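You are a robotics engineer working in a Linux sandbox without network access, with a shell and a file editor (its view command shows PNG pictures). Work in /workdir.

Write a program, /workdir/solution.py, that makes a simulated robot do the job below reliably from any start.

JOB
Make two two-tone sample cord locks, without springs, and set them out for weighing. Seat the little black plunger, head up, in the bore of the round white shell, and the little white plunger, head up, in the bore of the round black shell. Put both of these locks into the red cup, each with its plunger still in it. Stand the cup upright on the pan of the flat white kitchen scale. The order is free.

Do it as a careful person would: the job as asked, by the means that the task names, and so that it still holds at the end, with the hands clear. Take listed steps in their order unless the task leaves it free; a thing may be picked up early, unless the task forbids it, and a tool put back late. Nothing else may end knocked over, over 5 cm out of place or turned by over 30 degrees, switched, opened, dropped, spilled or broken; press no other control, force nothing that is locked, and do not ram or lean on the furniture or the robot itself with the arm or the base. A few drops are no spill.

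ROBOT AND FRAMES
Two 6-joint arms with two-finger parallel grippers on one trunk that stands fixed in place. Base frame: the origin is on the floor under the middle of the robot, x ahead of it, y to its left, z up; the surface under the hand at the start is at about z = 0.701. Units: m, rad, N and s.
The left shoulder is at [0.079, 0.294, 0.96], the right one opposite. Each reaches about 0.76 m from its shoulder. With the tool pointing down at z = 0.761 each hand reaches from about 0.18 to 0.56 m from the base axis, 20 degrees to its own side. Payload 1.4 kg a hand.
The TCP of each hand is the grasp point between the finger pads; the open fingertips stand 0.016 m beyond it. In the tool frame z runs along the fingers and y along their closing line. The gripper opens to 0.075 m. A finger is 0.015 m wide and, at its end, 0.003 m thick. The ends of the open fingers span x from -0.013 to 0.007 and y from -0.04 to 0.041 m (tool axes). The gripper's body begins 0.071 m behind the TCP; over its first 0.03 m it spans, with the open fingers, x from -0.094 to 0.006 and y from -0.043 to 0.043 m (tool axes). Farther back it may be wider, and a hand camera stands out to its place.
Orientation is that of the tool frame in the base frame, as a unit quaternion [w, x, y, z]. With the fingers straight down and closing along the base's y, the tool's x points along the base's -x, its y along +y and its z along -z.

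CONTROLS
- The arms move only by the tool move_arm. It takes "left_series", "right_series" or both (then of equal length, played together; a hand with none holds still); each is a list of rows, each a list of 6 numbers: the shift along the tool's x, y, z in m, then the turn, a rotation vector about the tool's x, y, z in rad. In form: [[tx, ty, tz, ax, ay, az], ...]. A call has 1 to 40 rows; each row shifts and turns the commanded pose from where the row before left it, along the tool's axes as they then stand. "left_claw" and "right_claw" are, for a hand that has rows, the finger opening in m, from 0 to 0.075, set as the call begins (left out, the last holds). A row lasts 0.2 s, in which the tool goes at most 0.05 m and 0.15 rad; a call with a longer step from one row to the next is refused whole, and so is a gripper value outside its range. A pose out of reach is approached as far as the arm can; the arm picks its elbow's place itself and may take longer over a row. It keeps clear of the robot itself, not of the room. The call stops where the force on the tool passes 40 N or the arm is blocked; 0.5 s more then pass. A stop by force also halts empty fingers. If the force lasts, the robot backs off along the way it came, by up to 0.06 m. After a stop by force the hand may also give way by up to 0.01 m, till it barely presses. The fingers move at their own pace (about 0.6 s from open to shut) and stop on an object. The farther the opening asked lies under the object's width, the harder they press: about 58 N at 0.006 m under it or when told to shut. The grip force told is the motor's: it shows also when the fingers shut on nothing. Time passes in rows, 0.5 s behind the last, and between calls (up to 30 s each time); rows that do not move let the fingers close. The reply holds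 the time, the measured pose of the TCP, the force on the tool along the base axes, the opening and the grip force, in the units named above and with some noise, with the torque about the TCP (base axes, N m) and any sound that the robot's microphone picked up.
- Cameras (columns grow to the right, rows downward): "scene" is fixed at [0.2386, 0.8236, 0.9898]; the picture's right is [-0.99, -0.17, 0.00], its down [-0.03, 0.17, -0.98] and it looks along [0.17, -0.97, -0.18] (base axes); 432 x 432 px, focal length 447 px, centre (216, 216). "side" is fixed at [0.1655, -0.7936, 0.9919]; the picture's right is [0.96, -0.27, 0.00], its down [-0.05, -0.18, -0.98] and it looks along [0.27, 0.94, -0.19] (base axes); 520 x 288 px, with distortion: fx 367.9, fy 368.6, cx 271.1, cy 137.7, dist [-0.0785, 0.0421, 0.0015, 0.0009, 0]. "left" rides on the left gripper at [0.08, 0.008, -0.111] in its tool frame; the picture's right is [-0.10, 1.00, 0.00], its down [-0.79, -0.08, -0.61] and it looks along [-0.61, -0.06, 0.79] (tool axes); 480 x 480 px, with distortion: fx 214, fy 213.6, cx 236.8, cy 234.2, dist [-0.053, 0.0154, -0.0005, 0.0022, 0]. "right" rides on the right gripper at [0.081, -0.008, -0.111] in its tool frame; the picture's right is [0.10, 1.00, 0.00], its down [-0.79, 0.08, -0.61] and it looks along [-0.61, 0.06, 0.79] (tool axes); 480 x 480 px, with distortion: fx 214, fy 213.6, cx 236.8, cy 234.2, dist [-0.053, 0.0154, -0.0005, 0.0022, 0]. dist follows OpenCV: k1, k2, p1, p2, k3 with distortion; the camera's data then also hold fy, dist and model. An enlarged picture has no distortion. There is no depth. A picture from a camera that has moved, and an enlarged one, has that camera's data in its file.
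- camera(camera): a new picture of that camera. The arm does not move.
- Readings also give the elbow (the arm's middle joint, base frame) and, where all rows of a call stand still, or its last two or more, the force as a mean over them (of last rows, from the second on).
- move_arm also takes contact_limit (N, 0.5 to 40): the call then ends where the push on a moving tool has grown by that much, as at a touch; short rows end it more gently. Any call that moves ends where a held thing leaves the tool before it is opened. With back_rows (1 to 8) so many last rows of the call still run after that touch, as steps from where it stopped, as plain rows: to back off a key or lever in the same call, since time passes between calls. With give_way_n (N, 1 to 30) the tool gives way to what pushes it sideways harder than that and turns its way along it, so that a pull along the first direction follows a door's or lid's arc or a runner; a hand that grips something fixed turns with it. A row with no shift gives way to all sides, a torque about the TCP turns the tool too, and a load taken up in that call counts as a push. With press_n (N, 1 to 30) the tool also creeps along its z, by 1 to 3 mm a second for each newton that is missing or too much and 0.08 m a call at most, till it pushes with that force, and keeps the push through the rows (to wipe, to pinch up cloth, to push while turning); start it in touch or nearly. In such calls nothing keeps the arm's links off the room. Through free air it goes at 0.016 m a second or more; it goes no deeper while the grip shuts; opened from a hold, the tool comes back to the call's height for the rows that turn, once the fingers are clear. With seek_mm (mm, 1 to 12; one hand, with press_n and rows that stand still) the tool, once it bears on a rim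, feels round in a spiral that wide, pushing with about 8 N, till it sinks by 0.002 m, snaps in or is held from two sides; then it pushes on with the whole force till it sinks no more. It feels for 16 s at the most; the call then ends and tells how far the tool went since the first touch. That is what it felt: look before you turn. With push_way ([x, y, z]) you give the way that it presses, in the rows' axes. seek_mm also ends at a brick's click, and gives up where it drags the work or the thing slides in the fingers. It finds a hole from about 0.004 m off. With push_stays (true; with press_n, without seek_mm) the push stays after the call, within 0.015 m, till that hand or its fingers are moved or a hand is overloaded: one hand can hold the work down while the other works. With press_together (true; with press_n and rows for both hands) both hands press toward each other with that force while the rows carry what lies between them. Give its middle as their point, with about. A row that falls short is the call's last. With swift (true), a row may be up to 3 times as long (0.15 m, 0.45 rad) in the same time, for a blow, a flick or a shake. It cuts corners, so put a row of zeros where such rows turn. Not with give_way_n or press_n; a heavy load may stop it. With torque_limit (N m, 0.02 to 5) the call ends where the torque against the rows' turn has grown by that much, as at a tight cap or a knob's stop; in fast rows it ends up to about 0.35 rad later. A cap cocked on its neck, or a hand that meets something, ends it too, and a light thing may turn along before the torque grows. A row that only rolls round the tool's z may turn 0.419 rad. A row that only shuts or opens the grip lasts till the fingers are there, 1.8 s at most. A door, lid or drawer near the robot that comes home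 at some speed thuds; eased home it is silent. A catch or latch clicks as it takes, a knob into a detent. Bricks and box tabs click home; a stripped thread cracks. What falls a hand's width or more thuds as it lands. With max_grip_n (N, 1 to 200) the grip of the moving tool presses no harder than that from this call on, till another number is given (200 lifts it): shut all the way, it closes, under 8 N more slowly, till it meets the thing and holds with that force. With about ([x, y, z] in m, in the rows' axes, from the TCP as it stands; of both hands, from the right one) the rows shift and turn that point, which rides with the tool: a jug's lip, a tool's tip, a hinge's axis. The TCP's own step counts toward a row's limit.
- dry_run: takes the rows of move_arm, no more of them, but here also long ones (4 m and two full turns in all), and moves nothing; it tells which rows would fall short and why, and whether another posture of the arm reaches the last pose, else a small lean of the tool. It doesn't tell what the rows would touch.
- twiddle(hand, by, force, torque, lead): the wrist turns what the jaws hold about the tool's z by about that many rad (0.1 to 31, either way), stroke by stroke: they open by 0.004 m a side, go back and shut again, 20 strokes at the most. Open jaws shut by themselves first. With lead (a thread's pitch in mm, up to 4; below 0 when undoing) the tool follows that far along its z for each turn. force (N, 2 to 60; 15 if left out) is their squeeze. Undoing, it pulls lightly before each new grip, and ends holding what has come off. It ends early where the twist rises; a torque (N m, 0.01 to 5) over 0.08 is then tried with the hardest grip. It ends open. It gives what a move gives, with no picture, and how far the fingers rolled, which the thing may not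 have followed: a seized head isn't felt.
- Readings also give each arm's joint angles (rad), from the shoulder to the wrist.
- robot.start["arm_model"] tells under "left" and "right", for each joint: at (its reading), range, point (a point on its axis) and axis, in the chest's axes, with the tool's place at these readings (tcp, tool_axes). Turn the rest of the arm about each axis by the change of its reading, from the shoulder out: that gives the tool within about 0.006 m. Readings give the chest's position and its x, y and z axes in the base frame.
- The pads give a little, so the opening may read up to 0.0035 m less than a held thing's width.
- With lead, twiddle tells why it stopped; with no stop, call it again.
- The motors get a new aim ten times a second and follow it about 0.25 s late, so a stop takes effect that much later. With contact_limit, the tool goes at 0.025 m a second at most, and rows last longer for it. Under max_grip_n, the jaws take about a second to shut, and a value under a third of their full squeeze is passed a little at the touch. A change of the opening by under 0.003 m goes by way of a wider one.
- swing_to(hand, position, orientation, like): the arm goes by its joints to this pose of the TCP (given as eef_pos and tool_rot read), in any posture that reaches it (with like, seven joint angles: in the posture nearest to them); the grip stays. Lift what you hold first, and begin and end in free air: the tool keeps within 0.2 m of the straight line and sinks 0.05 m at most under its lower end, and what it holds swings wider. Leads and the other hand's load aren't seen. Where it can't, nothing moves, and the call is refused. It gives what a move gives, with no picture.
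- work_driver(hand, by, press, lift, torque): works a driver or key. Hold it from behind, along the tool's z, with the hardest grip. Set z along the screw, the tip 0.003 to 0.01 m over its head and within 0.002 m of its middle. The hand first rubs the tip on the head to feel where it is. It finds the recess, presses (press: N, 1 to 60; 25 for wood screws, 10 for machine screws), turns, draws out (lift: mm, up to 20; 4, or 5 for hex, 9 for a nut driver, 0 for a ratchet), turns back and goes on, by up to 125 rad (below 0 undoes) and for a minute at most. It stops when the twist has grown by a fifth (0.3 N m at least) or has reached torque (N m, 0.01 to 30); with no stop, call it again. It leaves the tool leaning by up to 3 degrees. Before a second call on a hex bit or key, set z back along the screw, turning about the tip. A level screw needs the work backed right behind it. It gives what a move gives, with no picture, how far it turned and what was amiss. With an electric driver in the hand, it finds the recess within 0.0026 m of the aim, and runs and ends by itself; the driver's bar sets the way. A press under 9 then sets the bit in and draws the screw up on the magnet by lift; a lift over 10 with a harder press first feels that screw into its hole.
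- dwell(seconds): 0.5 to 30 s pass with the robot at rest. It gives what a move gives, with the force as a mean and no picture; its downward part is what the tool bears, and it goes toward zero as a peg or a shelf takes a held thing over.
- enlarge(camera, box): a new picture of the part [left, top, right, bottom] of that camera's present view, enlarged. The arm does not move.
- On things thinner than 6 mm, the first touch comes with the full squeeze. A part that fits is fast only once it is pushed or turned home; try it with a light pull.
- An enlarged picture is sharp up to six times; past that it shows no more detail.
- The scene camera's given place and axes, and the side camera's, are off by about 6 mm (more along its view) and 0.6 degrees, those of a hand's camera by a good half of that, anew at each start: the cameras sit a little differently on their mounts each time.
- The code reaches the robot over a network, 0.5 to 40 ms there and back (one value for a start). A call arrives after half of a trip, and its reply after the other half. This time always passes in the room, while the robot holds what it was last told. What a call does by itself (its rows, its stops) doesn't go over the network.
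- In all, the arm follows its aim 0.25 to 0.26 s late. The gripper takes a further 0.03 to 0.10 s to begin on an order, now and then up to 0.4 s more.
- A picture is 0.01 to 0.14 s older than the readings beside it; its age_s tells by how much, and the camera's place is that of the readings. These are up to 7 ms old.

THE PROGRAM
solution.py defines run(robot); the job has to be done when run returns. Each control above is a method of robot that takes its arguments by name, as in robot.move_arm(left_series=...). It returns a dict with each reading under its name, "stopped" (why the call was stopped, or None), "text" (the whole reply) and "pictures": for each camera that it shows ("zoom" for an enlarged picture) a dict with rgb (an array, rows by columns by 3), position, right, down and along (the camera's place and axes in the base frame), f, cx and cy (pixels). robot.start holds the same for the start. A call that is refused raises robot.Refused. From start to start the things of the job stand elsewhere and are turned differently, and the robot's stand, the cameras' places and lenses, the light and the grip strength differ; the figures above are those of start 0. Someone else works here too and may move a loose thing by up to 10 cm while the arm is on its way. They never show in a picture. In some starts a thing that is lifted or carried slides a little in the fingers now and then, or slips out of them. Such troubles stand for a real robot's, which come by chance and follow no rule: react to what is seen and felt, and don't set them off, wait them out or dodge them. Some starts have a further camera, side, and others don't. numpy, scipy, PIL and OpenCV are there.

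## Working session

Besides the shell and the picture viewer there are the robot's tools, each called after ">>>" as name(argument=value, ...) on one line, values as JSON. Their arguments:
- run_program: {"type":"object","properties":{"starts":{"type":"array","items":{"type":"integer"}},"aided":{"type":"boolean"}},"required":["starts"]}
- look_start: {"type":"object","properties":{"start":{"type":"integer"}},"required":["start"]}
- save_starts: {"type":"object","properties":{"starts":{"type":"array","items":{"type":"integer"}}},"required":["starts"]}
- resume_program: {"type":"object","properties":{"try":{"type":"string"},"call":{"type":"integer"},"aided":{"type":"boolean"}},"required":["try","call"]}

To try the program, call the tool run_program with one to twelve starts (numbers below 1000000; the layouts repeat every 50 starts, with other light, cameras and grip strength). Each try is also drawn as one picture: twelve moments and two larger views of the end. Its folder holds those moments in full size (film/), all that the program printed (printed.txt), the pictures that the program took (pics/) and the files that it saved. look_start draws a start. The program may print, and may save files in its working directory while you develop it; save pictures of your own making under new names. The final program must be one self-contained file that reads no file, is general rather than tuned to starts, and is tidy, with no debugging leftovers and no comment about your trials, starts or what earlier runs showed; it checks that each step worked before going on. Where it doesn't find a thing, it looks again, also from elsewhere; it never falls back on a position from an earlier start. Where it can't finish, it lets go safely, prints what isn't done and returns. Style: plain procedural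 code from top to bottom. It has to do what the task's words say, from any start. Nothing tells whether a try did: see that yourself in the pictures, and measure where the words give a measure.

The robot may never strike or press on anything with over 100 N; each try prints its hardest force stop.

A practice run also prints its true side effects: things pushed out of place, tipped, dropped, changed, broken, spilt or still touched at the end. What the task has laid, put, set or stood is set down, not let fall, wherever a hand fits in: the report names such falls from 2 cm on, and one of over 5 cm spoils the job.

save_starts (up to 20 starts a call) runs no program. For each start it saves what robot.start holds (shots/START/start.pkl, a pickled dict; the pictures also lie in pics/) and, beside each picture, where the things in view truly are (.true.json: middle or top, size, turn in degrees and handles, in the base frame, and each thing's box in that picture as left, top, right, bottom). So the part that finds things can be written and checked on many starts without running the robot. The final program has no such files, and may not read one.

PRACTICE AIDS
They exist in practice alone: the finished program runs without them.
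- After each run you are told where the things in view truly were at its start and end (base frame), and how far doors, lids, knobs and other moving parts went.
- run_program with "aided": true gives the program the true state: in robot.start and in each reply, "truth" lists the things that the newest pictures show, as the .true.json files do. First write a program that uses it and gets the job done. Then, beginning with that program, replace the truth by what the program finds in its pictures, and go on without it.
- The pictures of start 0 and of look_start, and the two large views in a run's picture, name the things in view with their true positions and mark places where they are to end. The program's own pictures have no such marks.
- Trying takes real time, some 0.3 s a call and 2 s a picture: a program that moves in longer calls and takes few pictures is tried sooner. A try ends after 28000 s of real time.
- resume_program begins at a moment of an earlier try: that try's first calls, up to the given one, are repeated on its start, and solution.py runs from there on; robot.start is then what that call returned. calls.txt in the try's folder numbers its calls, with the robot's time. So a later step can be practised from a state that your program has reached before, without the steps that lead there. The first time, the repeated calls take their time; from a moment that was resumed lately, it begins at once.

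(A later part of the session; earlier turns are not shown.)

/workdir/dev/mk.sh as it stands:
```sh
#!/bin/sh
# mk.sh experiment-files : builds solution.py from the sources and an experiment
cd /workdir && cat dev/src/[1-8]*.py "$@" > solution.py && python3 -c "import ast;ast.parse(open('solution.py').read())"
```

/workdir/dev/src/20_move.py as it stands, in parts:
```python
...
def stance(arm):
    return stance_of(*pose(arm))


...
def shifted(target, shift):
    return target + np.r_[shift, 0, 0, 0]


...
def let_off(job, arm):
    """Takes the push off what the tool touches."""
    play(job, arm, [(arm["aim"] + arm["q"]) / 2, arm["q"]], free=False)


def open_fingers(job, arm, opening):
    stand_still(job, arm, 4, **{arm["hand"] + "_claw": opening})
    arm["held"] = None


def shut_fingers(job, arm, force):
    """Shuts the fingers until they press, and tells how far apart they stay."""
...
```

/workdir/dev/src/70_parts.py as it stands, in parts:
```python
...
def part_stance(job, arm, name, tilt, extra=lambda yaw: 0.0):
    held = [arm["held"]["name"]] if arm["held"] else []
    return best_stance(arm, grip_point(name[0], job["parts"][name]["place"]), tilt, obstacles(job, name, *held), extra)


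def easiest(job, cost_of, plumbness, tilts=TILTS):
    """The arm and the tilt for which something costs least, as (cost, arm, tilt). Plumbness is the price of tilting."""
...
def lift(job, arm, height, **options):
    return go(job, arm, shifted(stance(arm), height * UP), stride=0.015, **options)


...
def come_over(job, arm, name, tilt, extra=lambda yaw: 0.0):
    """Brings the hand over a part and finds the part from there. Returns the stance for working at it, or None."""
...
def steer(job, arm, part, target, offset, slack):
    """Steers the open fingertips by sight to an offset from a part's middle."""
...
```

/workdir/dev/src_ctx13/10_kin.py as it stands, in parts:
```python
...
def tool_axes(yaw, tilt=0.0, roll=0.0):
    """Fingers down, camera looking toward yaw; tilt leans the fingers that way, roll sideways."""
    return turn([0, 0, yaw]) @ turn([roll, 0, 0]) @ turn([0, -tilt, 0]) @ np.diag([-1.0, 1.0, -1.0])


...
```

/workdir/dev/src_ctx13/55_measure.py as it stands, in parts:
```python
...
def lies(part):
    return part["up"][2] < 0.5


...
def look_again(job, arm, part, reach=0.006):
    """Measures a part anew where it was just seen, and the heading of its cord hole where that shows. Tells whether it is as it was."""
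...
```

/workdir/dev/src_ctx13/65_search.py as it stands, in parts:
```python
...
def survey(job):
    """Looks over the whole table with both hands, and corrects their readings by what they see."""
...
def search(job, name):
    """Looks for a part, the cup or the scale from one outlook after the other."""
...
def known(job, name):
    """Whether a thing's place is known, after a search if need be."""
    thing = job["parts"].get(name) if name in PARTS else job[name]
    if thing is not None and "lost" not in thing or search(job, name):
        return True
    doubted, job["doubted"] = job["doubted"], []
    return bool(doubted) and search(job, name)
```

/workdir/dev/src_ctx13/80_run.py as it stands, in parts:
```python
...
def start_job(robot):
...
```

View /workdir/view/a.png

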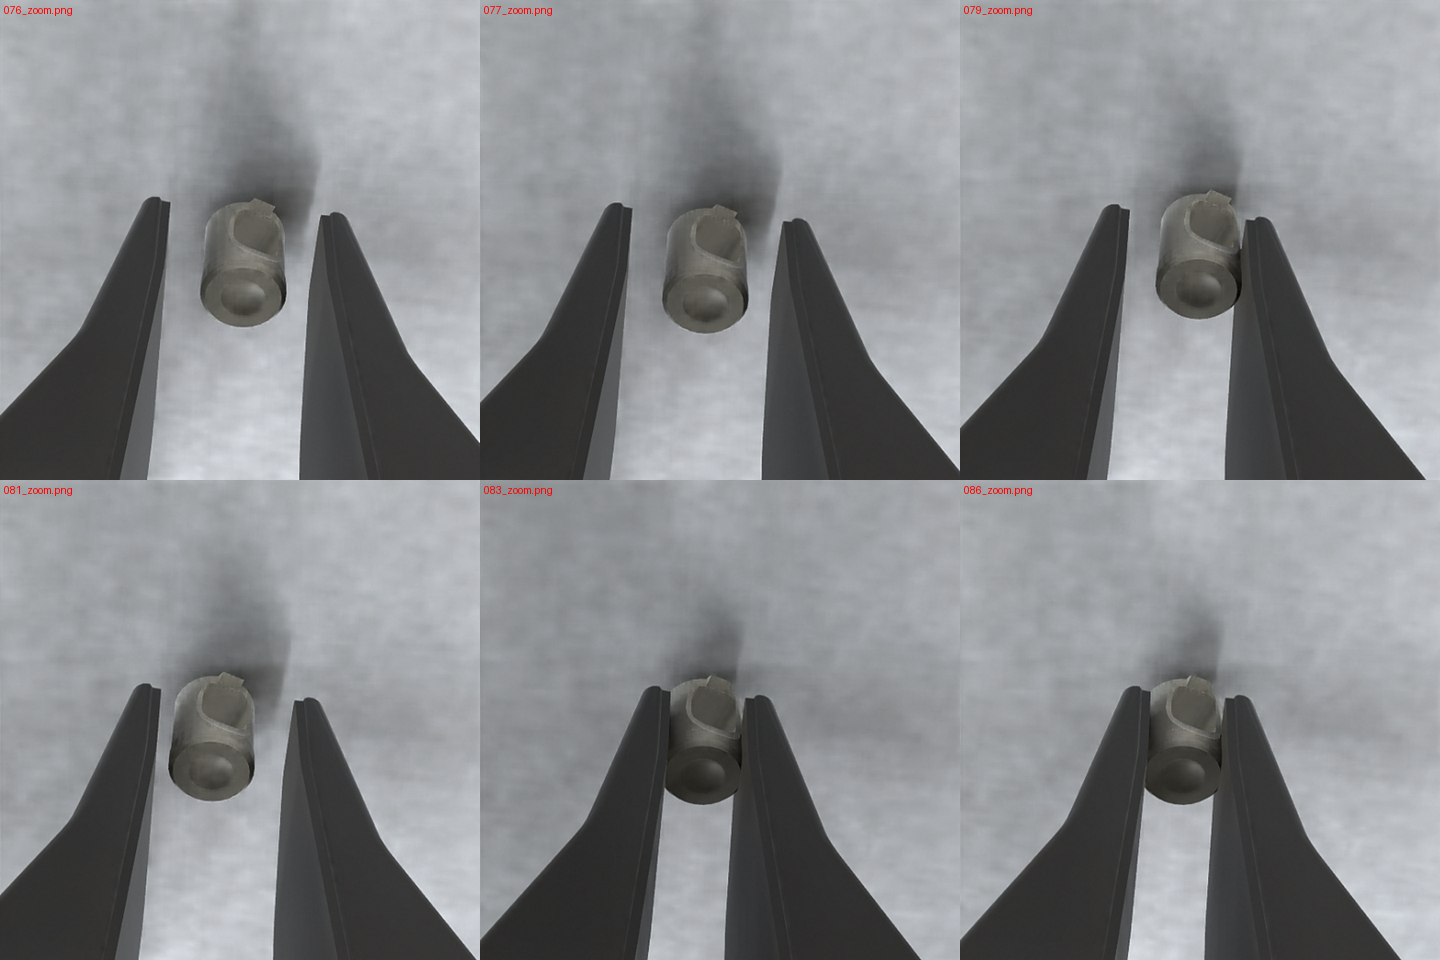

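```bash
cd /workdir; cat > solution.py <<'E'
import numpy as np, time
def run(robot):
    def T(label, m):
        r = robot.enlarge(camera='right', box=[200, 170, 280, 250])
        t = min((t for t in r['truth'] if t['name'] == 'cord lock plunger'), key=lambda t: np.linalg.norm(np.array(t['centre'])[:2] - [0.341, -0.05]), default=None)
        print(label, m['clock'], t and (t['centre'], t['tilt']), 'open', m['right_opening'], m['right_grip_force'], m['right_eef_pos'], m['right_contact_force'], m['right_ft_torque'], m['stopped'])
        return m
    Z = [[0.0] * 6]
    T('down', robot.move_arm(right_series=[[0, 0, 0.002, 0, 0, 0]] * 2))
    T('shut', robot.move_arm(right_series=Z * 6, max_grip_n=200, right_claw=0.0))
    T('pull', robot.move_arm(right_series=[[0, 0, -0.003, 0, 0, 0]] * 4))
    for way in (1, 1, 1, -1, -1, -1, -1, -1, -1, 1, 1, 1):
        if T('rock', robot.move_arm(right_series=[[0, 0, 0, 0.05 * way, 0, 0]] * 3, about=[0, 0, 0.022]))['stopped']: break
    T('pull', robot.move_arm(right_series=[[0, 0, -0.003, 0, 0, 0]] * 4))
E
```

```text
(no output)
```

>>> resume_program(try="063_start714", call=84, aided=true)

```text
start 714: the program ran to its end; ended at 112 s after 22 calls; force stops 0; side effects: none; picture: runs/072_start714/film.png
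truly, at the start (base frame, m): cord lock plunger middle [0.392, -0.095, 0.709], turned 44.0 degrees; shell bore top [0.328, 0.167, 0.702], turned -57.0 degrees; cord lock plunger middle [0.341, -0.051, 0.709], turned -107.0 degrees; shell bore top [0.255, 0.074, 0.702], turned -133.0 degrees; cord lock shell middle [0.255, 0.074, 0.709], turned -133.0 degrees; red cup for rejects middle [0.46, 0.14, 0.734], turned -90.0 degrees; cord lock shell middle [0.328, 0.167, 0.709], turned -57.0 degrees; kitchen scale pan top [0.658, 0.11, 0.719], turned -90.0 degrees; captive push button middle [0.459, 0.301, 0.724], slid to -0.0 (shut 0.0, open 0.003); cord lock middle [0.458, 0.279, 0.718], turned 20.0 degrees; cord lock middle [0.459, 0.301, 0.717], turned -157.0 degrees; cord lock middle [0.473, 0.259, 0.718], turned -3.0 degrees; cord lock middle [0.463, 0.326, 0.718], turned 151.0 degrees; cord lock middle [0.491, 0.259, 0.718], turned -14.0 degrees; cord lock middle [0.489, 0.298, 0.718], turned 122.0 degrees; cord lock middle [0.482, 0.324, 0.718], turned 180.0 degrees
truly, at the end (base frame, m): cord lock plunger middle [0.392, -0.095, 0.709], turned 44.0 degrees; shell bore top [0.328, 0.167, 0.702], turned -57.0 degrees; cord lock plunger middle [0.343, -0.048, 0.706], turned -107.0 degrees; shell bore top [0.255, 0.074, 0.702], turned -133.0 degrees; cord lock shell middle [0.255, 0.074, 0.709], turned -133.0 degrees; red cup for rejects middle [0.46, 0.14, 0.734], turned -90.0 degrees; cord lock shell middle [0.328, 0.167, 0.709], turned -57.0 degrees; kitchen scale pan top [0.658, 0.11, 0.719], turned -90.0 degrees; small spring middle [0.394, -0.066, 0.703], turned -161.0 degrees; small spring middle [0.403, -0.069, 0.703], turned -159.0 degrees; small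 spring middle [0.425, -0.04, 0.703], turned -90.0 degrees; small spring middle [0.406, 0.01, 0.703], turned 176.0 degrees; small spring middle [0.396, 0.018, 0.703], turned -4.0 degrees; small spring middle [0.388, 0.025, 0.703], turned -76.0 degrees; small spring middle [0.414, 0.016, 0.703], turned 114.0 degrees; small spring middle [0.402, 0.033, 0.703], turned 48.0 degrees
truly, parts that move: captive push button slides from 0 (shut) to 3 (open) mm: -0 at the start, -0 to -0 on the way, -0 at the end
down 99.5 ([0.343, -0.048, 0.706], 1) open 0.0181 0.0 [0.3446, -0.0468, 0.722] [-1.0, -1.2, 0.5] [-0.03, 0.03, 0.06] None
shut 101.5 ([0.343, -0.048, 0.706], 3) open 0.0083 57.9 [0.3431, -0.0468, 0.7222] [-0.9, -2.0, 0.7] [-0.01, -0.07, 0.05] None
pull 102.8 ([0.343, -0.048, 0.706], 3) open 0.0083 58.3 [0.3437, -0.0477, 0.7227] [2.6, 3.3, -5.7] [-0.09, -0.06, -0.07] None
rock 104.0 ([0.342, -0.048, 0.706], 5) open 0.0084 57.8 [0.3414, -0.047, 0.7223] [5.0, 3.5, -9.5] [0.01, 0.12, 0.08] None
rock 105.1 ([0.342, -0.048, 0.706], 5) open 0.0088 57.8 [0.3391, -0.0471, 0.7246] [5.8, 4.4, -8.9] [-0.05, 0.19, 0.07] None
rock 106.2 ([0.342, -0.048, 0.706], 5) open 0.0088 58.2 [0.3368, -0.0475, 0.7243] [3.6, 2.8, -6.4] [-0.04, 0.07, 0.11] None
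rock 107.5 ([0.342, -0.048, 0.706], 5) open 0.0083 58.5 [0.3384, -0.0476, 0.7263] [-1.0, -3.3, -7.8] [-0.06, -0.1, -0.03] None
rock 108.6 ([0.343, -0.048, 0.706], 4) open 0.0083 58.1 [0.3409, -0.0475, 0.7272] [-4.3, -4.1, -4.0] [-0.03, -0.17, -0.07] None
rock 109.7 ([0.343, -0.048, 0.706], 4) open 0.0083 57.9 [0.3436, -0.0483, 0.7284] [-6.5, -3.9, -1.9] [0.0, -0.2, -0.09] None
rock 111.0 ([0.343, -0.048, 0.706], 2) open 0.0 42.6 [0.3553, -0.0425, 0.7379] [3.0, 2.5, -0.7] [0.06, 0.02, 0.03] stopped in row 3 (right hand): the held thing left the tool; the commanded pose is now the measured one
pull 112.4 ([0.343, -0.048, 0.706], 2) open 0.0 43.6 [0.3541, -0.0457, 0.7456] [0.4, 0.4, -2.8] [0.03, -0.02, 0.0] None
```

```bash
cd /workdir; cat > solution.py <<'E'
import numpy as np, time
def run(robot):
    def T(label, m):
        r = robot.enlarge(camera='right', box=[200, 170, 280, 250])
        t = min((t for t in r['truth'] if t['name'] == 'cord lock plunger'), key=lambda t: np.linalg.norm(np.array(t['centre'])[:2] - [0.341, -0.05]), default=None)
        print(label, m['clock'], t and (t['centre'], t['tilt']), 'open', m['right_opening'], m['right_grip_force'], m['right_eef_pos'], m['right_contact_force'], m['right_ft_torque'], m['stopped'])
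        return m
    Z = [[0.0] * 6]
    T('down', robot.move_arm(right_series=[[0, 0, 0.003, 0, 0, 0]] * 3))
    T('shut', robot.move_arm(right_series=Z * 6, max_grip_n=200, right_claw=0.0))
    for k in range(8):
        m = T('pull', robot.move_arm(right_series=[[0, 0, -0.004, 0, 0, 0]] * 3))
        if m['stopped'] or m['right_eef_pos'][2] > 0.74: break
E
```

```text
(no output)
```

>>> resume_program(try="063_start714", call=84, aided=true)

```text
start 714: the program ran to its end; ended at 108 s after 16 calls; force stops 1, the hardest at 40 N; side effects: white plunger is still touched; picture: runs/073_start714/film.png
truly, at the start (base frame, m): cord lock plunger middle [0.392, -0.095, 0.709], turned 44.0 degrees; shell bore top [0.328, 0.167, 0.702], turned -57.0 degrees; cord lock plunger middle [0.341, -0.051, 0.709], turned -107.0 degrees; shell bore top [0.255, 0.074, 0.702], turned -133.0 degrees; cord lock shell middle [0.255, 0.074, 0.709], turned -133.0 degrees; red cup for rejects middle [0.46, 0.14, 0.734], turned -90.0 degrees; cord lock shell middle [0.328, 0.167, 0.709], turned -57.0 degrees; kitchen scale pan top [0.658, 0.11, 0.719], turned -90.0 degrees; captive push button middle [0.459, 0.301, 0.724], slid to -0.0 (shut 0.0, open 0.003); cord lock middle [0.458, 0.279, 0.718], turned 20.0 degrees; cord lock middle [0.459, 0.301, 0.717], turned -157.0 degrees; cord lock middle [0.473, 0.259, 0.718], turned -3.0 degrees; cord lock middle [0.463, 0.326, 0.718], turned 151.0 degrees; cord lock middle [0.491, 0.259, 0.718], turned -14.0 degrees; cord lock middle [0.489, 0.298, 0.718], turned 122.0 degrees; cord lock middle [0.482, 0.324, 0.718], turned 180.0 degrees
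truly, at the end (base frame, m): cord lock plunger middle [0.392, -0.095, 0.709], turned 44.0 degrees; shell bore top [0.328, 0.167, 0.702], turned -57.0 degrees; cord lock plunger middle [0.343, -0.048, 0.706], turned -107.0 degrees; shell bore top [0.255, 0.074, 0.702], turned -133.0 degrees; cord lock shell middle [0.255, 0.074, 0.709], turned -133.0 degrees; red cup for rejects middle [0.46, 0.14, 0.734], turned -90.0 degrees; cord lock shell middle [0.328, 0.167, 0.709], turned -57.0 degrees; kitchen scale pan top [0.658, 0.11, 0.719], turned -90.0 degrees; small spring middle [0.394, -0.066, 0.703], turned -161.0 degrees; small spring middle [0.403, -0.069, 0.703], turned -159.0 degrees; small spring middle [0.425, -0.04, 0.703], turned -90.0 degrees; small spring middle [0.396, 0.018, 0.703], turned -4.0 degrees; small spring middle [0.388, 0.025, 0.703], turned -76.0 degrees; small spring middle [0.406, 0.01, 0.703], turned 176.0 degrees; small spring middle [0.414, 0.016, 0.703], turned 114.0 degrees; small spring middle [0.405, 0.026, 0.703], turned -121.0 degrees
truly, parts that move: captive push button slides from 0 (shut) to 3 (open) mm: -0 at the start, -0 to -0 on the way, -0 at the end
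down 99.7 ([0.343, -0.048, 0.706], 1) open 0.0181 0.0 [0.3463, -0.0446, 0.7217] [-3.1, -3.0, 2.5] [-0.03, 0.03, 0.04] None
shut 101.7 ([0.343, -0.048, 0.706], 3) open 0.0083 57.8 [0.3434, -0.0447, 0.7214] [-3.4, -2.3, 1.6] [0.05, -0.02, 0.02] None
pull 102.8 ([0.343, -0.048, 0.706], 3) open 0.0083 58.2 [0.3438, -0.0451, 0.7222] [2.2, 1.8, -5.1] [-0.01, -0.06, -0.05] None
pull 103.9 ([0.343, -0.048, 0.706], 3) open 0.0083 57.8 [0.3434, -0.0464, 0.7228] [4.5, 5.1, -11.4] [-0.04, -0.06, -0.07] None
pull 105.1 ([0.343, -0.048, 0.706], 3) open 0.0083 58.2 [0.3438, -0.0469, 0.7233] [4.1, 5.0, -17.3] [0.05, -0.2, -0.12] None
pull 106.2 ([0.343, -0.048, 0.706], 3) open 0.0083 58.3 [0.3439, -0.047, 0.7242] [5.4, 6.8, -24.1] [0.01, -0.2, -0.14] None
pull 107.3 ([0.343, -0.048, 0.706], 2) open 0.0083 58.0 [0.344, -0.0468, 0.7245] [7.5, 7.9, -31.0] [-0.02, -0.16, -0.13] None
pull 108.3 ([0.343, -0.048, 0.706], 2) open 0.0083 57.6 [0.3442, -0.0456, 0.7222] [-0.9, 0.7, -0.1] [-0.03, -0.11, 0.03] stopped in row 3 (right hand): the force on the tool passed its limit at 40 N (the readings are from after the stop); the commanded pose is now the measured one
```

```bash
cd /workdir; cp dev/clean_063.py solution.py; grep -l "STUCK\|LOST" runs/*/log.txt | tr '\n' ' '; echo; grep -H "STUCK\|LOST" runs/*/log.txt | cut -c1-150 | head -30; python3 - <<'E'
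import glob,re,numpy as np
rows=[]
for f in sorted(glob.glob('runs/0[2-6]*/log.txt')):
    L=open(f).read().split('\n'); last=None; over=None; hole=None; g=None
    for i,l in enumerate(L):
        if ' over ' in l: over=l
        if 'hole plunger' in l: hole=l.split()[-1]
        if '  miss [' in l: last=[[float(x) for x in m.split()] for m in re.findall(r'\[([^\]]*)\]',l)]
        if '  grip ' in l: g=(float(l.split()[-1]),last,over,hole)
        if '  held [' in l and g:
            h=[[float(x) for x in m.split()] for m in re.findall(r'\[([^\]]*)\]',l)]
            if g[2] and 'plunger' in g[2] and len(h)>=2:
                t=[float(x) for x in re.findall(r'\[([^\]]*)\]',g[2])[-1].split()]
                rows.append((f[5:-8],g[0],g[1][0],h[0][2],h[1][2],t[4],g[3]))
            g=None
print(len(rows))
r=np.array([x[3]-15.5+x[2][2] for x in rows]); 
print(np.percentile(r,[0,5,25,50,75,90,95,99,100]).round(2))
for k in np.argsort(-r)[:25]: print(rows[k],round(r[k],2))
E
```

```text
runs/031_start0/log.txt 
runs/031_start0/log.txt: 45.8 #13 LOST ('plunger', 'white') 0.000 [ 0.28 -0.1   0.73]
runs/031_start0/log.txt: 62.9 #20 LOST ('plunger', 'white') 0.000 [ 0.28 -0.05  0.74]
runs/031_start0/log.txt:113.2 #37 LOST ('plunger', 'white') 0.000 [ 0.27 -0.05  0.73]
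runs/031_start0/log.txt:160.8 #52 LOST ('plunger', 'white') 0.000 [ 0.29 -0.13  0.71]
runs/031_start0/log.txt:176.8 #57 LOST ('plunger', 'white') 0.000 [ 0.27 -0.05  0.73]
runs/031_start0/log.txt:225.1 #72 LOST ('plunger', 'white') 0.000 [ 0.28 -0.09  0.73]
runs/031_start0/log.txt:240.3 #77 LOST ('plunger', 'white') 0.000 [ 0.28 -0.06  0.73]
runs/031_start0/log.txt:254.3 #82 LOST ('plunger', 'white') 0.000 [ 0.29 -0.13  0.74]
runs/031_start0/log.txt:269.7 #87 LOST ('plunger', 'white') 0.000 [ 0.28 -0.06  0.73]
runs/031_start0/log.txt:285.0 #92 LOST ('plunger', 'white') 0.000 [ 0.28 -0.07  0.73]
runs/031_start0/log.txt:299.9 #97 LOST ('plunger', 'white') 0.000 [ 0.28 -0.07  0.73]
runs/031_start0/log.txt:316.4 #103 LOST ('plunger', 'white') 0.000 [ 0.28 -0.08  0.73]
runs/031_start0/log.txt:494.4 #179 LOST ('plunger', 'white') 0.000 [ 0.28 -0.08  0.73]
runs/031_start0/log.txt:527.7 #188 LOST ('plunger', 'white') 0.000 [ 0.32 -0.02  0.74]
runs/031_start0/log.txt:546.5 #194 LOST ('plunger', 'white') 0.000 [ 0.28 -0.07  0.73]
runs/031_start0/log.txt:563.3 #199 LOST ('plunger', 'white') 0.000 [ 0.33 -0.02  0.74]
runs/031_start0/log.txt:582.6 #207 LOST ('plunger', 'white') 0.000 [ 0.28 -0.07  0.73]
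runs/031_start0/log.txt:599.0 #212 LOST ('plunger', 'white') 0.000 [ 0.35 -0.02  0.75]
runs/031_start0/log.txt:623.2 #219 LOST ('plunger', 'white') 0.000 [ 0.28 -0.05  0.74]
runs/031_start0/log.txt:639.6 #225 LOST ('plunger', 'white') 0.000 [ 0.28 -0.08  0.73]
runs/031_start0/log.txt:657.0 #231 LOST ('plunger', 'white') 0.000 [ 0.29 -0.06  0.73]
runs/031_start0/log.txt:673.2 #236 LOST ('plunger', 'white') 0.000 [ 0.28 -0.06  0.73]
runs/031_start0/log.txt:690.4 #242 LOST ('plunger', 'white') 0.000 [ 0.29 -0.1   0.73]
runs/031_start0/log.txt:706.0 #247 LOST ('plunger', 'white') 0.000 [ 0.28 -0.07  0.73]
runs/031_start0/log.txt:721.6 #252 LOST ('plunger', 'white') 0.000 [ 0.28 -0.06  0.73]Traceback (most recent call last):
  File "<stdin>", line 9, in <module>
ValueError: could not convert string to float: '-2.22]'
```

```bash
cd /workdir; cat > dev/rise.py <<'E'
import glob,re,sys,numpy as np
def vecs(l):
    out=[]
    for m in re.findall(r'\[([^\]]*)\]',l):
        try: out.append([float(x) for x in m.split()])
        except ValueError: pass
    return out
rows=[]
for f in sorted(glob.glob('runs/0[3-6]*/log.txt')):
    L=open(f).read().split('\n'); last=None; over=None; hole=None; g=None
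    for i,l in enumerate(L):
        if ' over ' in l: over=l
        if 'hole plunger' in l: hole=l.split()[-1]
        if '  miss [' in l: last=vecs(l)
        m=re.search(r'  grip ([\d.]+)$',l)
        if m: g=(float(m.group(1)),last,over,hole)
        if '  held [' in l and g:
            h=vecs(l)
            if g[2] and 'plunger' in g[2] and len(h)>=2:
                rows.append((f[5:-8],g[0],g[1][0],h[0],h[1],vecs(g[2])[-1][4],g[3],g[2].split()[3]))
            g=None
print(len(rows))
r=np.array([x[3][2]-15.5+x[2][2] for x in rows]); r2=np.array([x[4][2]-15.5+x[2][2] for x in rows])
print(np.percentile(r,[0,5,25,50,75,90,95,99,100]).round(2)); print(np.percentile(r2,[0,5,25,50,75,90,95,99,100]).round(2))
for k in np.argsort(-r2)[:25]: print(rows[k],round(r[k],2),round(r2[k],2))
E
python3 dev/rise.py; grep -n "grip\|miss\|LOST\|held" runs/031_start0/log.txt | head -12 | cut -c1-140; grep -n "max_grip\|shut_fingers" runs/031_start0/solution.py | head
```

```text
208
[-4.61 -2.48 -1.02  0.1   1.85  3.19  3.91  5.7   7.61]
[-5.05 -2.78 -1.21 -0.17  1.75  2.92  3.95  5.18  6.25]
('031_start5', 8.6, [-2.05, -0.05, 1.06], [-1.21, -0.0, 19.9], [0.05, 0.05, 20.69, 0.28], 0.1, None, 'right') 5.46 6.25
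('031_start0', 8.3, [-1.02, 0.24, 1.07], [-0.43, 0.0, 20.3], [-0.54, 0.44, 20.01, 3.86], 0.1, None, 'right') 5.87 5.58
('031_start0', 8.4, [0.63, 0.91, 1.05], [0.87, 0.0, 20.17], [0.86, 0.44, 19.64, 4.23], 0.1, None, 'right') 5.72 5.19
('046_start516', 9.0, [-2.07, -1.0, 1.48], [2.42, -0.0, 21.63], [-0.71, 0.78, 19.0, 0.85], 0.2, '-80', 'left') 7.61 4.98
('039_start5', 8.6, [-0.2, 0.29, 0.27], [-0.27, 0.0, 19.83], [-0.28, -0.3, 20.04, 0.73], 0.1, None, 'left') 4.6 4.81
('031_start3', 8.3, [0.26, 0.41, 0.86], [0.56, 0.0, 18.88], [1.06, -0.09, 19.29, -0.04], 0.0, None, 'left') 4.24 4.65
('031_start0', 8.3, [-0.2, -0.7, 1.18], [1.68, -0.0, 19.23], [1.91, 0.4, 18.89, 5.3], 0.1, None, 'right') 4.91 4.57
('031_start0', 8.4, [0.3, 0.34, 1.19], [1.19, 0.0, 19.6], [0.72, 0.36, 18.85, 3.62], 0.1, None, 'right') 5.29 4.54
('031_start0', 8.4, [0.99, 0.07, 0.32], [4.24, 0.0, 19.64], [3.98, 0.4, 19.44, 4.43], 0.1, None, 'right') 4.46 4.26
('048_start32', 8.7, [1.43, 0.47, 0.89], [3.87, 0.0, 18.18], [4.47, 0.95, 18.75, -1.72], 0.1, '60', 'right') 3.57 4.14
('049_start36', 8.7, [-1.4, 0.25, 1.01], [1.28, 0.0, 19.47], [0.53, -0.6, 18.48, 3.29], 0.0, '11', 'right') 4.98 3.99
('049_start35', 9.2, [0.25, 0.55, 1.29], [0.75, -0.0, 18.12], [0.83, -0.28, 18.08, 0.73], 0.0, '-19', 'right') 3.91 3.87
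('050_start42', 8.9, [-0.45, 2.14, 2.02], [-1.0, 0.0, 17.32], [-0.42, 0.44, 17.21, 5.98], -0.1, '-82', 'right') 3.84 3.73
('041_start7', 8.6, [-0.81, 0.67, 0.67], [-1.69, 0.0, 18.39], [-1.6, -0.11, 18.51, 1.15], -0.1, None, 'left') 3.56 3.68
('054_start33', 8.6, [-0.53, 0.31, 0.97], [1.01, 0.0, 17.89], [1.09, 0.16, 18.11, -2.29], 0.0, '52', 'right') 3.36 3.58
('043_start7', 9.4, [-0.3, -0.46, 0.9], [-1.2, -0.0, 18.09], [-1.07, -0.23, 18.08, 1.24], -0.1, None, 'left') 3.49 3.48
('049_start516', 8.7, [-0.92, 0.85, 1.15], [-1.28, 0.0, 17.17], [-0.83, -0.01, 17.63, -2.12], 0.0, '36', 'right') 2.82 3.28
('055_start609', 8.6, [0.46, -0.22, 0.77], [4.09, 0.0, 17.93], [4.05, 0.09, 17.99, -1.53], 0.0, '0', 'right') 3.2 3.26
('052_start42', 8.9, [-0.58, 0.24, 0.81], [-0.52, 0.0, 18.6], [-1.18, -0.02, 17.87, -1.99], -0.55, '-37', 'left') 3.91 3.18
('046_start20', 8.4, [1.19, 0.3, 1.76], [1.46, 0.0, 16.53], [1.25, 0.0, 16.79, -2.78], 0.0, '-14', 'left') 2.79 3.05
('052_start45', 8.4, [1.56, -1.05, 0.95], [1.54, -0.0, 17.17], [2.02, -0.42, 17.55, -1.73], -0.1, '-13', 'left') 2.62 3.0
('031_start0', 8.4, [2.0, 1.18, 0.77], [2.72, 0.0, 17.91], [2.43, 0.29, 17.62, 4.26], 0.1, None, 'right') 3.18 2.89
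('031_start0', 8.4, [-2.21, -0.42, -0.34], [0.04, -0.0, 19.01], [-0.28, 0.32, 18.63, 4.66], 0.1, None, 'right') 3.17 2.79
('055_start604', 9.0, [-0.45, -0.02, 1.3], [0.58, -0.0, 16.78], [0.53, 0.07, 16.96, -1.38], 0.1, '27', 'left') 2.58 2.76
('031_start5', 8.6, [0.48, -0.48, 0.19], [0.37, -0.0, 17.75], [0.42, -0.19, 17.97, 0.39], 0.1, None, 'left') 2.44 2.66
25: 37.3 #10   miss [ 5.39 -1.45 39.48] [ 1.87 -0.53 56.97] 0.753
26: 38.8 #11   miss [-0.62  1.55  7.45] [ 1.47 -1.24 56.97] 0.722
27: 39.8 #12   miss [ 0.03 -0.46 -0.72] [ 1.19 -2.18 56.95] 0.662
28: 43.2 #12   grip 8.300
30: 44.1 #13   held [-0.32 -0.   16.69] [ 0.34  0.26 17.47  1.66] 0.861
32: 45.8 #13   STOP stopped in row 5 (right hand): the held thing left the tool; the commanded pose is now the measured one []
33: 45.8 #13 LOST ('plunger', 'white') 0.000 [ 0.28 -0.1   0.73]
40: 52.6 #15   miss [ 7.93 -2.92 40.71] [ 2.93  0.4  56.92] 0.772
41: 53.9 #16   miss [-1.29 -0.6   9.03] [ 2.39 -0.25 56.95] 0.738
42: 54.8 #17   miss [-0.73 -0.18 -1.57] [ 1.44 -1.71 56.96] 0.701
43: 55.8 #18   miss [1.76 0.68 2.12] [ 1.76 -1.29 56.96] 0.712
44: 56.7 #19   miss [-2.06 -0.34 -1.36] [ 1.48 -1.56 56.96] 0.708
283:def shut_fingers(job, arm, force):
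286:        stand_still(job, arm, 6, max_grip_n=force, **{arm["hand"] + "_claw": 0.0})
1274:    opening = shut_fingers(job, arm, GRIP)
1606:    shut_fingers(job, arm, GRIP)
```

```bash
cd /workdir; cat > solution.py <<'E'
import numpy as np, time
def run(robot):
    def T(label, m):
        print(label, m['clock'], 'open', m['right_opening'], m['right_grip_force'], m['right_eef_pos'], m['right_joint angles'], m['right_contact_force'], m['stopped'])
        return m
    Z = [[0.0] * 6]
    T('start', robot.start)
    time.sleep(0.3)
    T('dwell', robot.dwell(seconds=1.0))
    T('still', robot.move_arm(right_series=Z * 3))
    T('still', robot.move_arm(right_series=Z * 6))
    T('open', robot.move_arm(right_series=Z * 3, right_claw=0.025))
    T('back', robot.move_arm(right_series=Z * 3, right_claw=0.0175))
    T('shut', robot.move_arm(right_series=Z * 6, max_grip_n=5, right_claw=0.0))
    r = robot.camera(camera='right')
    print([(t['centre'], t['tilt']) for t in r['truth'] if t['name'] == 'cord lock plunger'])
E
```

```text
(no output)
```

>>> resume_program(try="063_start714", call=64, aided=true)

```text
start 714: the program ran to its end; ended at 83 s after 7 calls; force stops 0; side effects: white plunger is still touched; picture: runs/074_start714/film.png
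truly, at the start (base frame, m): cord lock plunger middle [0.392, -0.095, 0.709], turned 44.0 degrees; shell bore top [0.328, 0.167, 0.702], turned -57.0 degrees; cord lock plunger middle [0.341, -0.051, 0.709], turned -107.0 degrees; shell bore top [0.255, 0.074, 0.702], turned -133.0 degrees; cord lock shell middle [0.255, 0.074, 0.709], turned -133.0 degrees; red cup for rejects middle [0.46, 0.14, 0.734], turned -90.0 degrees; cord lock shell middle [0.328, 0.167, 0.709], turned -57.0 degrees; kitchen scale pan top [0.658, 0.11, 0.719], turned -90.0 degrees; captive push button middle [0.459, 0.301, 0.724], slid to -0.0 (shut 0.0, open 0.003); cord lock middle [0.458, 0.279, 0.718], turned 20.0 degrees; cord lock middle [0.459, 0.301, 0.717], turned -157.0 degrees; cord lock middle [0.473, 0.259, 0.718], turned -3.0 degrees; cord lock middle [0.463, 0.326, 0.718], turned 151.0 degrees; cord lock middle [0.491, 0.259, 0.718], turned -14.0 degrees; cord lock middle [0.489, 0.298, 0.718], turned 122.0 degrees; cord lock middle [0.482, 0.324, 0.718], turned 180.0 degrees
truly, at the end (base frame, m): cord lock plunger middle [0.392, -0.095, 0.709], turned 44.0 degrees; shell bore top [0.328, 0.167, 0.702], turned -57.0 degrees; cord lock plunger middle [0.343, -0.051, 0.709], turned -107.0 degrees; shell bore top [0.255, 0.074, 0.702], turned -133.0 degrees; cord lock shell middle [0.255, 0.074, 0.709], turned -133.0 degrees; red cup for rejects middle [0.46, 0.14, 0.734], turned -90.0 degrees; cord lock shell middle [0.328, 0.167, 0.709], turned -57.0 degrees; kitchen scale pan top [0.658, 0.11, 0.719], turned -90.0 degrees; small spring middle [0.394, -0.066, 0.703], turned -161.0 degrees; small spring middle [0.403, -0.069, 0.703], turned -159.0 degrees; small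 spring middle [0.425, -0.04, 0.703], turned -90.0 degrees; small spring middle [0.396, 0.018, 0.703], turned -4.0 degrees; small spring middle [0.406, 0.01, 0.703], turned 176.0 degrees; small spring middle [0.414, 0.016, 0.703], turned 114.0 degrees; small spring middle [0.402, 0.033, 0.703], turned 48.0 degrees; small spring middle [0.415, 0.026, 0.703], turned 47.0 degrees
truly, parts that move: captive push button slides from 0 (shut) to 3 (open) mm: -0 at the start, -0 to -0 on the way, -0 at the end
start 73.0 open 0.0174 0.1 [0.3421, -0.0517, 0.7234] [0.77, 0.801, 0.0, 1.785, 0.497, 1.48, -0.866] [3.7, 1.7, -2.8] None
dwell 74.8 open 0.0174 0.0 [0.3421, -0.0517, 0.7234] [0.771, 0.801, 0.0, 1.785, 0.497, 1.48, -0.866] [1.4, 1.5, -2.6] None
still 75.9 open 0.0174 0.0 [0.3421, -0.0516, 0.7234] [0.771, 0.801, 0.0, 1.785, 0.497, 1.48, -0.866] [1.8, 1.2, -1.4] None
still 77.6 open 0.0174 0.0 [0.3421, -0.0516, 0.7235] [0.771, 0.801, 0.0, 1.785, 0.497, 1.48, -0.866] [2.5, 1.1, -1.0] None
open 78.9 open 0.0253 0.1 [0.3432, -0.0506, 0.7241] [0.771, 0.796, 0.0, 1.791, 0.485, 1.48, -0.866] [2.0, 2.6, -2.3] None
back 80.2 open 0.0174 0.1 [0.3433, -0.0506, 0.7242] [0.77, 0.796, 0.0, 1.791, 0.485, 1.48, -0.866] [2.3, 2.4, -1.7] None
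shut 82.8 open 0.0087 21.6 [0.3433, -0.0504, 0.7245] [0.771, 0.794, 0.0, 1.792, 0.485, 1.48, -0.866] [3.0, 2.2, -0.9] None
[([0.392, -0.095, 0.709], 0), ([0.343, -0.051, 0.709], 2)]
```

```bash
cd /workdir; grep -n "^OPENING\|^HOVER\|HIGH" dev/src/[1-6]*.py | head -5; cat > dev/x_grips.py <<'E'
CAP=2000
def run(robot):
    job=start_job(robot)
    try:
        survey(job)
        rng=np.random.default_rng(1)
        for tone in OTHER:
            name=("plunger",tone); job.update(patience=2)
            if not known(job,name): continue
            cost,arm,tilt=easiest(job, lambda arm,tilt: part_stance(job,arm,name,tilt)[0], 12)
            if cost==np.inf: continue
            target=come_over(job,arm,name,tilt)
            if target is None: continue
            part=job["parts"][name]; offset=GRIP_AT["plunger"]*UP
            def TT():
                P=stance(arm)[:3]
                t=min((t for t in job['reply'].get('truth',[]) if t['name']=='cord lock plunger'),key=lambda t:np.linalg.norm(t['centre']-P),default=None)
                return t and (np.round(np.array(t['centre'])*1000).astype(int).tolist(),t['tilt'])
            for k in range(12):
                mode="ABC"[k%3]
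                if not steer(job,arm,part,target,offset,(0.0025,0.0015,0.002)): break
                open_fingers(job,arm,WIDTH["plunger"]+0.008)
                if not(look_again(job,arm,part) and steer(job,arm,part,target,offset,(0.0018,0.0013,0.0012))): break
                p0=stance(arm); t0=TT(); miss=(part['place']+offset-p0[:3])@tool_axes(target[3])
                if mode!='A': let_off(job,arm)
                p1=stance(arm)
                shut_fingers(job,arm,15 if mode=='C' else 5)
                f=lambda d:(1000*d[:3]@tool_axes(target[3])*[1,1,-1]).round(1)
                log(job,'GRIP',mode,arm['hand'],'miss',(1000*miss).round(1),'off',f(p1-p0),'shut',f(stance(arm)-p1),arm['opening']*1000,job['reply'][arm['hand']+'_grip_force'],t0,TT())
                open_fingers(job,arm,OPENING)
                go(job,arm,shifted(stance(arm),np.r_[rng.uniform(-.004,.004,2),0.012]),stride=0.015)
                if not look_again(job,arm,part,0.012) or lies(part): break
            lift(job,arm,HOVER)
    except Exception:
        import traceback; traceback.print_exc()
E
dev/mk.sh dev/x_grips.py
```

```text
dev/src/60_plan.py:13:OPENING = 0.03
dev/src/60_plan.py:14:HOVER, HIGH = 0.04, 0.09  # heights from which the hand looks at a thing; the second clears all that stands on the table
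dev/src/60_plan.py:67:def stance_cost(arm, target, things, rise=HIGH):
dev/src/60_plan.py:89:def best_of(arm, targets, things, rise=HIGH):
```

>>> run_program(starts=[714,0,5,35,36], aided=true)

```text
start 714: the program ran to its end; ended at 212 s after 219 calls; force stops 0; side effects: none; picture: runs/075_start714/film.png
truly, at the start (base frame, m): cord lock plunger middle [0.392, -0.095, 0.709], turned 44.0 degrees; shell bore top [0.328, 0.167, 0.702], turned -57.0 degrees; cord lock plunger middle [0.341, -0.051, 0.709], turned -107.0 degrees; shell bore top [0.255, 0.074, 0.702], turned -133.0 degrees; cord lock shell middle [0.255, 0.074, 0.709], turned -133.0 degrees; red cup for rejects middle [0.46, 0.14, 0.734], turned -90.0 degrees; cord lock shell middle [0.328, 0.167, 0.709], turned -57.0 degrees; kitchen scale pan top [0.658, 0.11, 0.719], turned -90.0 degrees; captive push button middle [0.459, 0.301, 0.724], slid to -0.0 (shut 0.0, open 0.003); cord lock middle [0.458, 0.279, 0.718], turned 20.0 degrees; cord lock middle [0.459, 0.301, 0.717], turned -157.0 degrees; cord lock middle [0.473, 0.259, 0.718], turned -3.0 degrees; cord lock middle [0.463, 0.326, 0.718], turned 151.0 degrees; cord lock middle [0.491, 0.259, 0.718], turned -14.0 degrees; cord lock middle [0.489, 0.298, 0.718], turned 122.0 degrees; cord lock middle [0.482, 0.324, 0.718], turned 180.0 degrees
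truly, at the end (base frame, m): cord lock plunger middle [0.381, -0.092, 0.706], turned 109.0 degrees; shell bore top [0.328, 0.167, 0.702], turned -57.0 degrees; cord lock plunger middle [0.344, -0.053, 0.709], turned -109.0 degrees; shell bore top [0.255, 0.074, 0.702], turned -133.0 degrees; cord lock shell middle [0.255, 0.074, 0.709], turned -133.0 degrees; red cup for rejects middle [0.46, 0.14, 0.734], turned -90.0 degrees; cord lock shell middle [0.328, 0.167, 0.709], turned -57.0 degrees; kitchen scale pan top [0.658, 0.11, 0.719], turned -90.0 degrees; small spring middle [0.394, -0.066, 0.703], turned -161.0 degrees; small spring middle [0.403, -0.069, 0.703], turned -159.0 degrees; small spring middle [0.454, -0.028, 0.703], turned 122.0 degrees; plastic box middle [0.541, -0.15, 0.74], turned -57.0 degrees; kitchen scale tare button middle [0.554, 0.055, 0.72], slid to -0.0 (shut 0.0, open 0.002); captive push button middle [0.459, 0.301, 0.724], slid to -0.0 (shut 0.0, open 0.003); cord lock middle [0.463, 0.326, 0.718], turned 151.0 degrees; cord lock middle [0.477, 0.348, 0.718], turned -66.0 degrees
truly, parts that move: captive push button slides from 0 (shut) to 3 (open) mm: -0 at the start, -0 to -0 on the way, -0 at the end; kitchen scale tare button slides from 0 (shut) to 2 (open) mm: -0 at the start, -0 to -0 on the way, -0 at the end

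start 0: the program ran to its end; ended at 349 s after 383 calls; force stops 0; side effects: none; picture: runs/075_start0/film.png
truly, at the start (base frame, m): cord lock plunger middle [0.312, -0.017, 0.709], turned -18.0 degrees; shell bore top [0.344, 0.056, 0.702], turned -69.0 degrees; cord lock plunger middle [0.287, -0.134, 0.709], turned 135.0 degrees; shell bore top [0.244, 0.106, 0.702], turned -97.0 degrees; cord lock shell middle [0.244, 0.106, 0.709], turned -97.0 degrees; red cup for rejects middle [0.46, 0.14, 0.734], turned -90.0 degrees; cord lock shell middle [0.344, 0.056, 0.709], turned -69.0 degrees; kitchen scale pan top [0.658, 0.11, 0.719], turned -90.0 degrees; cord lock middle [0.458, 0.279, 0.718], turned 20.0 degrees; cord lock middle [0.473, 0.259, 0.718], turned -3.0 degrees; captive push button middle [0.459, 0.301, 0.724], slid to -0.0 (shut 0.0, open 0.003); cord lock middle [0.491, 0.259, 0.718], turned -14.0 degrees; cord lock middle [0.459, 0.301, 0.717], turned -157.0 degrees; captive push button middle [0.493, 0.266, 0.716], slid to -0.0 (shut 0.0, open 0.003); cord lock middle [0.489, 0.298, 0.718], turned 122.0 degrees; cord lock middle [0.463, 0.326, 0.718], turned 151.0 degrees
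truly, at the end (base frame, m): cord lock plunger middle [0.304, -0.012, 0.706], turned 100.0 degrees; shell bore top [0.344, 0.056, 0.702], turned -69.0 degrees; cord lock plunger middle [0.286, -0.136, 0.709], turned 136.0 degrees; shell bore top [0.244, 0.106, 0.702], turned -97.0 degrees; cord lock shell middle [0.244, 0.106, 0.709], turned -97.0 degrees; red cup for rejects middle [0.46, 0.14, 0.734], turned -90.0 degrees; cord lock shell middle [0.344, 0.056, 0.709], turned -69.0 degrees; kitchen scale pan top [0.658, 0.11, 0.719], turned -90.0 degrees; plastic box middle [0.541, -0.15, 0.74], turned -57.0 degrees; captive push button middle [0.459, 0.301, 0.724], slid to -0.0 (shut 0.0, open 0.003); cord lock middle [0.463, 0.326, 0.718], turned 151.0 degrees; cord lock middle [0.477, 0.348, 0.718], turned -66.0 degrees; cord lock middle [0.459, 0.301, 0.717], turned -157.0 degrees; cord lock middle [0.458, 0.279, 0.718], turned 20.0 degrees; kitchen scale tare button middle [0.554, 0.055, 0.72], slid to -0.0 (shut 0.0, open 0.002); cord lock middle [0.482, 0.324, 0.718], turned 180.0 degrees
truly, parts that move: captive push button slides from 0 (shut) to 3 (open) mm: -0 at the start, -0 to -0 on the way, -0 at the end; kitchen scale tare button slides from 0 (shut) to 2 (open) mm: -0 at the start, -0 to -0 on the way, -0 at the end

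start 5: the program ran to its end; ended at 362 s after 389 calls; force stops 0; side effects: none; picture: runs/075_start5/film.png
truly, at the start (base frame, m): cord lock plunger middle [0.394, -0.016, 0.709], turned 123.0 degrees; shell bore top [0.289, 0.236, 0.702], turned -1.0 degrees; cord lock plunger middle [0.283, -0.115, 0.709], turned -14.0 degrees; shell bore top [0.269, 0.084, 0.702], turned 10.0 degrees; cord lock shell middle [0.269, 0.084, 0.709], turned 10.0 degrees; red cup for rejects middle [0.428, 0.148, 0.734], turned 95.0 degrees; cord lock shell middle [0.289, 0.236, 0.709], turned -1.0 degrees; kitchen scale pan top [0.658, 0.11, 0.719], turned -90.0 degrees; captive push button middle [0.459, 0.3, 0.724], slid to -0.0 (shut 0.0, open 0.003); cord lock middle [0.458, 0.279, 0.718], turned 20.0 degrees; cord lock middle [0.459, 0.3, 0.717], turned -157.0 degrees; cord lock middle [0.463, 0.326, 0.718], turned 151.0 degrees; cord lock middle [0.473, 0.259, 0.718], turned -3.0 degrees; captive push button middle [0.472, 0.267, 0.716], slid to -0.0 (shut 0.0, open 0.003); cord lock middle [0.477, 0.348, 0.718], turned -66.0 degrees; cord lock middle [0.482, 0.324, 0.718], turned 180.0 degrees
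truly, at the end (base frame, m): cord lock plunger middle [0.394, -0.016, 0.709], turned 122.0 degrees; shell bore top [0.289, 0.236, 0.702], turned -1.0 degrees; cord lock plunger middle [0.286, -0.124, 0.706], turned -38.0 degrees; shell bore top [0.269, 0.084, 0.702], turned 10.0 degrees; cord lock shell middle [0.269, 0.084, 0.709], turned 10.0 degrees; red cup for rejects middle [0.428, 0.148, 0.734], turned 95.0 degrees; cord lock shell middle [0.289, 0.236, 0.709], turned -1.0 degrees; kitchen scale pan top [0.658, 0.11, 0.719], turned -90.0 degrees; plastic box middle [0.541, -0.15, 0.74], turned -57.0 degrees; captive push button middle [0.459, 0.3, 0.724], slid to -0.0 (shut 0.0, open 0.003); cord lock middle [0.463, 0.326, 0.718], turned 151.0 degrees; cord lock middle [0.477, 0.348, 0.718], turned -66.0 degrees; cord lock middle [0.459, 0.3, 0.717], turned -157.0 degrees; captive push button middle [0.483, 0.353, 0.716], slid to -0.0 (shut 0.0, open 0.003); captive push button middle [0.48, 0.331, 0.716], slid to -0.0 (shut 0.0, open 0.003); cord lock middle [0.482, 0.324, 0.718], turned 180.0 degrees
truly, parts that move: captive push button slides from 0 (shut) to 3 (open) mm: -0 at the start, -0 to -0 on the way, -0 at the end; kitchen scale tare button slides from 0 (shut) to 2 (open) mm: -0 at the start, -0 to -0 on the way, -0 at the end

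start 35: the program ran to its end; ended at 329 s after 328 calls; force stops 0; side effects: none; picture: runs/075_start35/film.png
truly, at the start (base frame, m): cord lock plunger middle [0.337, -0.123, 0.709], turned 119.0 degrees; shell bore top [0.388, 0.296, 0.702], turned 12.0 degrees; cord lock plunger middle [0.311, -0.082, 0.709], turned 119.0 degrees; shell bore top [0.352, 0.05, 0.702], turned -35.0 degrees; cord lock shell middle [0.352, 0.05, 0.709], turned -35.0 degrees; red cup for rejects middle [0.51, 0.14, 0.734], turned -90.0 degrees; cord lock shell middle [0.388, 0.296, 0.709], turned 12.0 degrees; kitchen scale pan top [0.708, 0.11, 0.719], turned -90.0 degrees; captive push button middle [0.509, 0.3, 0.724], slid to -0.0 (shut 0.0, open 0.003); cord lock middle [0.508, 0.279, 0.718], turned 20.0 degrees; cord lock middle [0.523, 0.259, 0.718], turned -3.0 degrees; cord lock middle [0.509, 0.3, 0.717], turned -157.0 degrees; cord lock middle [0.513, 0.326, 0.718], turned 151.0 degrees; cord lock middle [0.541, 0.259, 0.718], turned -14.0 degrees; cord lock middle [0.539, 0.298, 0.718], turned 122.0 degrees; cord lock middle [0.532, 0.324, 0.718], turned 180.0 degrees
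truly, at the end (base frame, m): cord lock plunger middle [0.336, -0.124, 0.709], turned 120.0 degrees; shell bore top [0.388, 0.296, 0.702], turned 12.0 degrees; cord lock plunger middle [0.319, -0.079, 0.709], turned 122.0 degrees; shell bore top [0.352, 0.05, 0.702], turned -35.0 degrees; cord lock shell middle [0.352, 0.05, 0.709], turned -35.0 degrees; red cup for rejects middle [0.51, 0.14, 0.734], turned -90.0 degrees; cord lock shell middle [0.388, 0.296, 0.709], turned 12.0 degrees; kitchen scale pan top [0.708, 0.11, 0.719], turned -90.0 degrees; small spring middle [0.444, -0.066, 0.703], turned -161.0 degrees; small spring middle [0.453, -0.069, 0.703], turned -159.0 degrees; small spring middle [0.438, 0.025, 0.703], turned -76.0 degrees; small spring middle [0.446, 0.018, 0.703], turned -4.0 degrees; small spring middle [0.474, -0.04, 0.703], turned -90.0 degrees; small spring middle [0.456, 0.009, 0.703], turned 176.0 degrees; small spring middle [0.504, -0.028, 0.703], turned 122.0 degrees; small spring middle [0.502, -0.01, 0.703], turned -179.0 degrees
truly, parts that move: captive push button slides from 0 (shut) to 3 (open) mm: -0 at the start, -0 to -0 on the way, -0 at the end; kitchen scale tare button slides from 0 (shut) to 2 (open) mm: -0 at the start, -0 to -0 on the way, -0 at the end

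start 36: the program ran to its end; ended at 365 s after 370 calls; force stops 0; side effects: none; picture: runs/075_start36/film.png
truly, at the start (base frame, m): cord lock plunger middle [0.301, -0.019, 0.709], turned 45.0 degrees; shell bore top [0.34, 0.072, 0.702], turned -59.0 degrees; cord lock plunger middle [0.227, -0.116, 0.709], turned 89.0 degrees; shell bore top [0.385, -0.024, 0.702], turned 132.0 degrees; cord lock shell middle [0.385, -0.024, 0.709], turned 132.0 degrees; red cup for rejects middle [0.46, 0.14, 0.734], turned -90.0 degrees; cord lock shell middle [0.34, 0.072, 0.709], turned -59.0 degrees; kitchen scale pan top [0.658, 0.11, 0.719], turned -90.0 degrees; cord lock middle [0.458, 0.279, 0.718], turned 20.0 degrees; captive push button middle [0.459, 0.3, 0.724], slid to -0.0 (shut 0.0, open 0.003); cord lock middle [0.473, 0.259, 0.718], turned -3.0 degrees; cord lock middle [0.459, 0.3, 0.717], turned -157.0 degrees; cord lock middle [0.491, 0.259, 0.718], turned -14.0 degrees; cord lock middle [0.463, 0.326, 0.718], turned 151.0 degrees; cord lock middle [0.489, 0.298, 0.718], turned 122.0 degrees; cord lock middle [0.482, 0.324, 0.718], turned 180.0 degrees
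truly, at the end (base frame, m): cord lock plunger middle [0.302, -0.019, 0.709], turned 47.0 degrees; shell bore top [0.34, 0.072, 0.702], turned -59.0 degrees; cord lock plunger middle [0.237, -0.117, 0.709], turned 90.0 degrees; shell bore top [0.385, -0.024, 0.702], turned 132.0 degrees; cord lock shell middle [0.385, -0.024, 0.709], turned 132.0 degrees; red cup for rejects middle [0.46, 0.14, 0.734], turned -90.0 degrees; cord lock shell middle [0.34, 0.072, 0.709], turned -59.0 degrees; kitchen scale pan top [0.658, 0.11, 0.719], turned -90.0 degrees; small spring middle [0.424, -0.04, 0.703], turned -90.0 degrees; small spring middle [0.489, -0.019, 0.703], turned 167.0 degrees; plastic box middle [0.541, -0.15, 0.74], turned -57.0 degrees; captive push button middle [0.459, 0.3, 0.724], slid to -0.0 (shut 0.0, open 0.003); cord lock middle [0.463, 0.326, 0.718], turned 151.0 degrees; cord lock middle [0.477, 0.348, 0.718], turned -66.0 degrees; cord lock middle [0.459, 0.3, 0.717], turned -157.0 degrees; cord lock middle [0.458, 0.279, 0.718], turned 20.0 degrees
truly, parts that move: captive push button slides from 0 (shut) to 3 (open) mm: -0 at the start, -0 to -0 on the way, -0 at the end; kitchen scale tare button slides from 0 (shut) to 2 (open) mm: -0 at the start, -0 to -0 on the way, -0 at the end
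```

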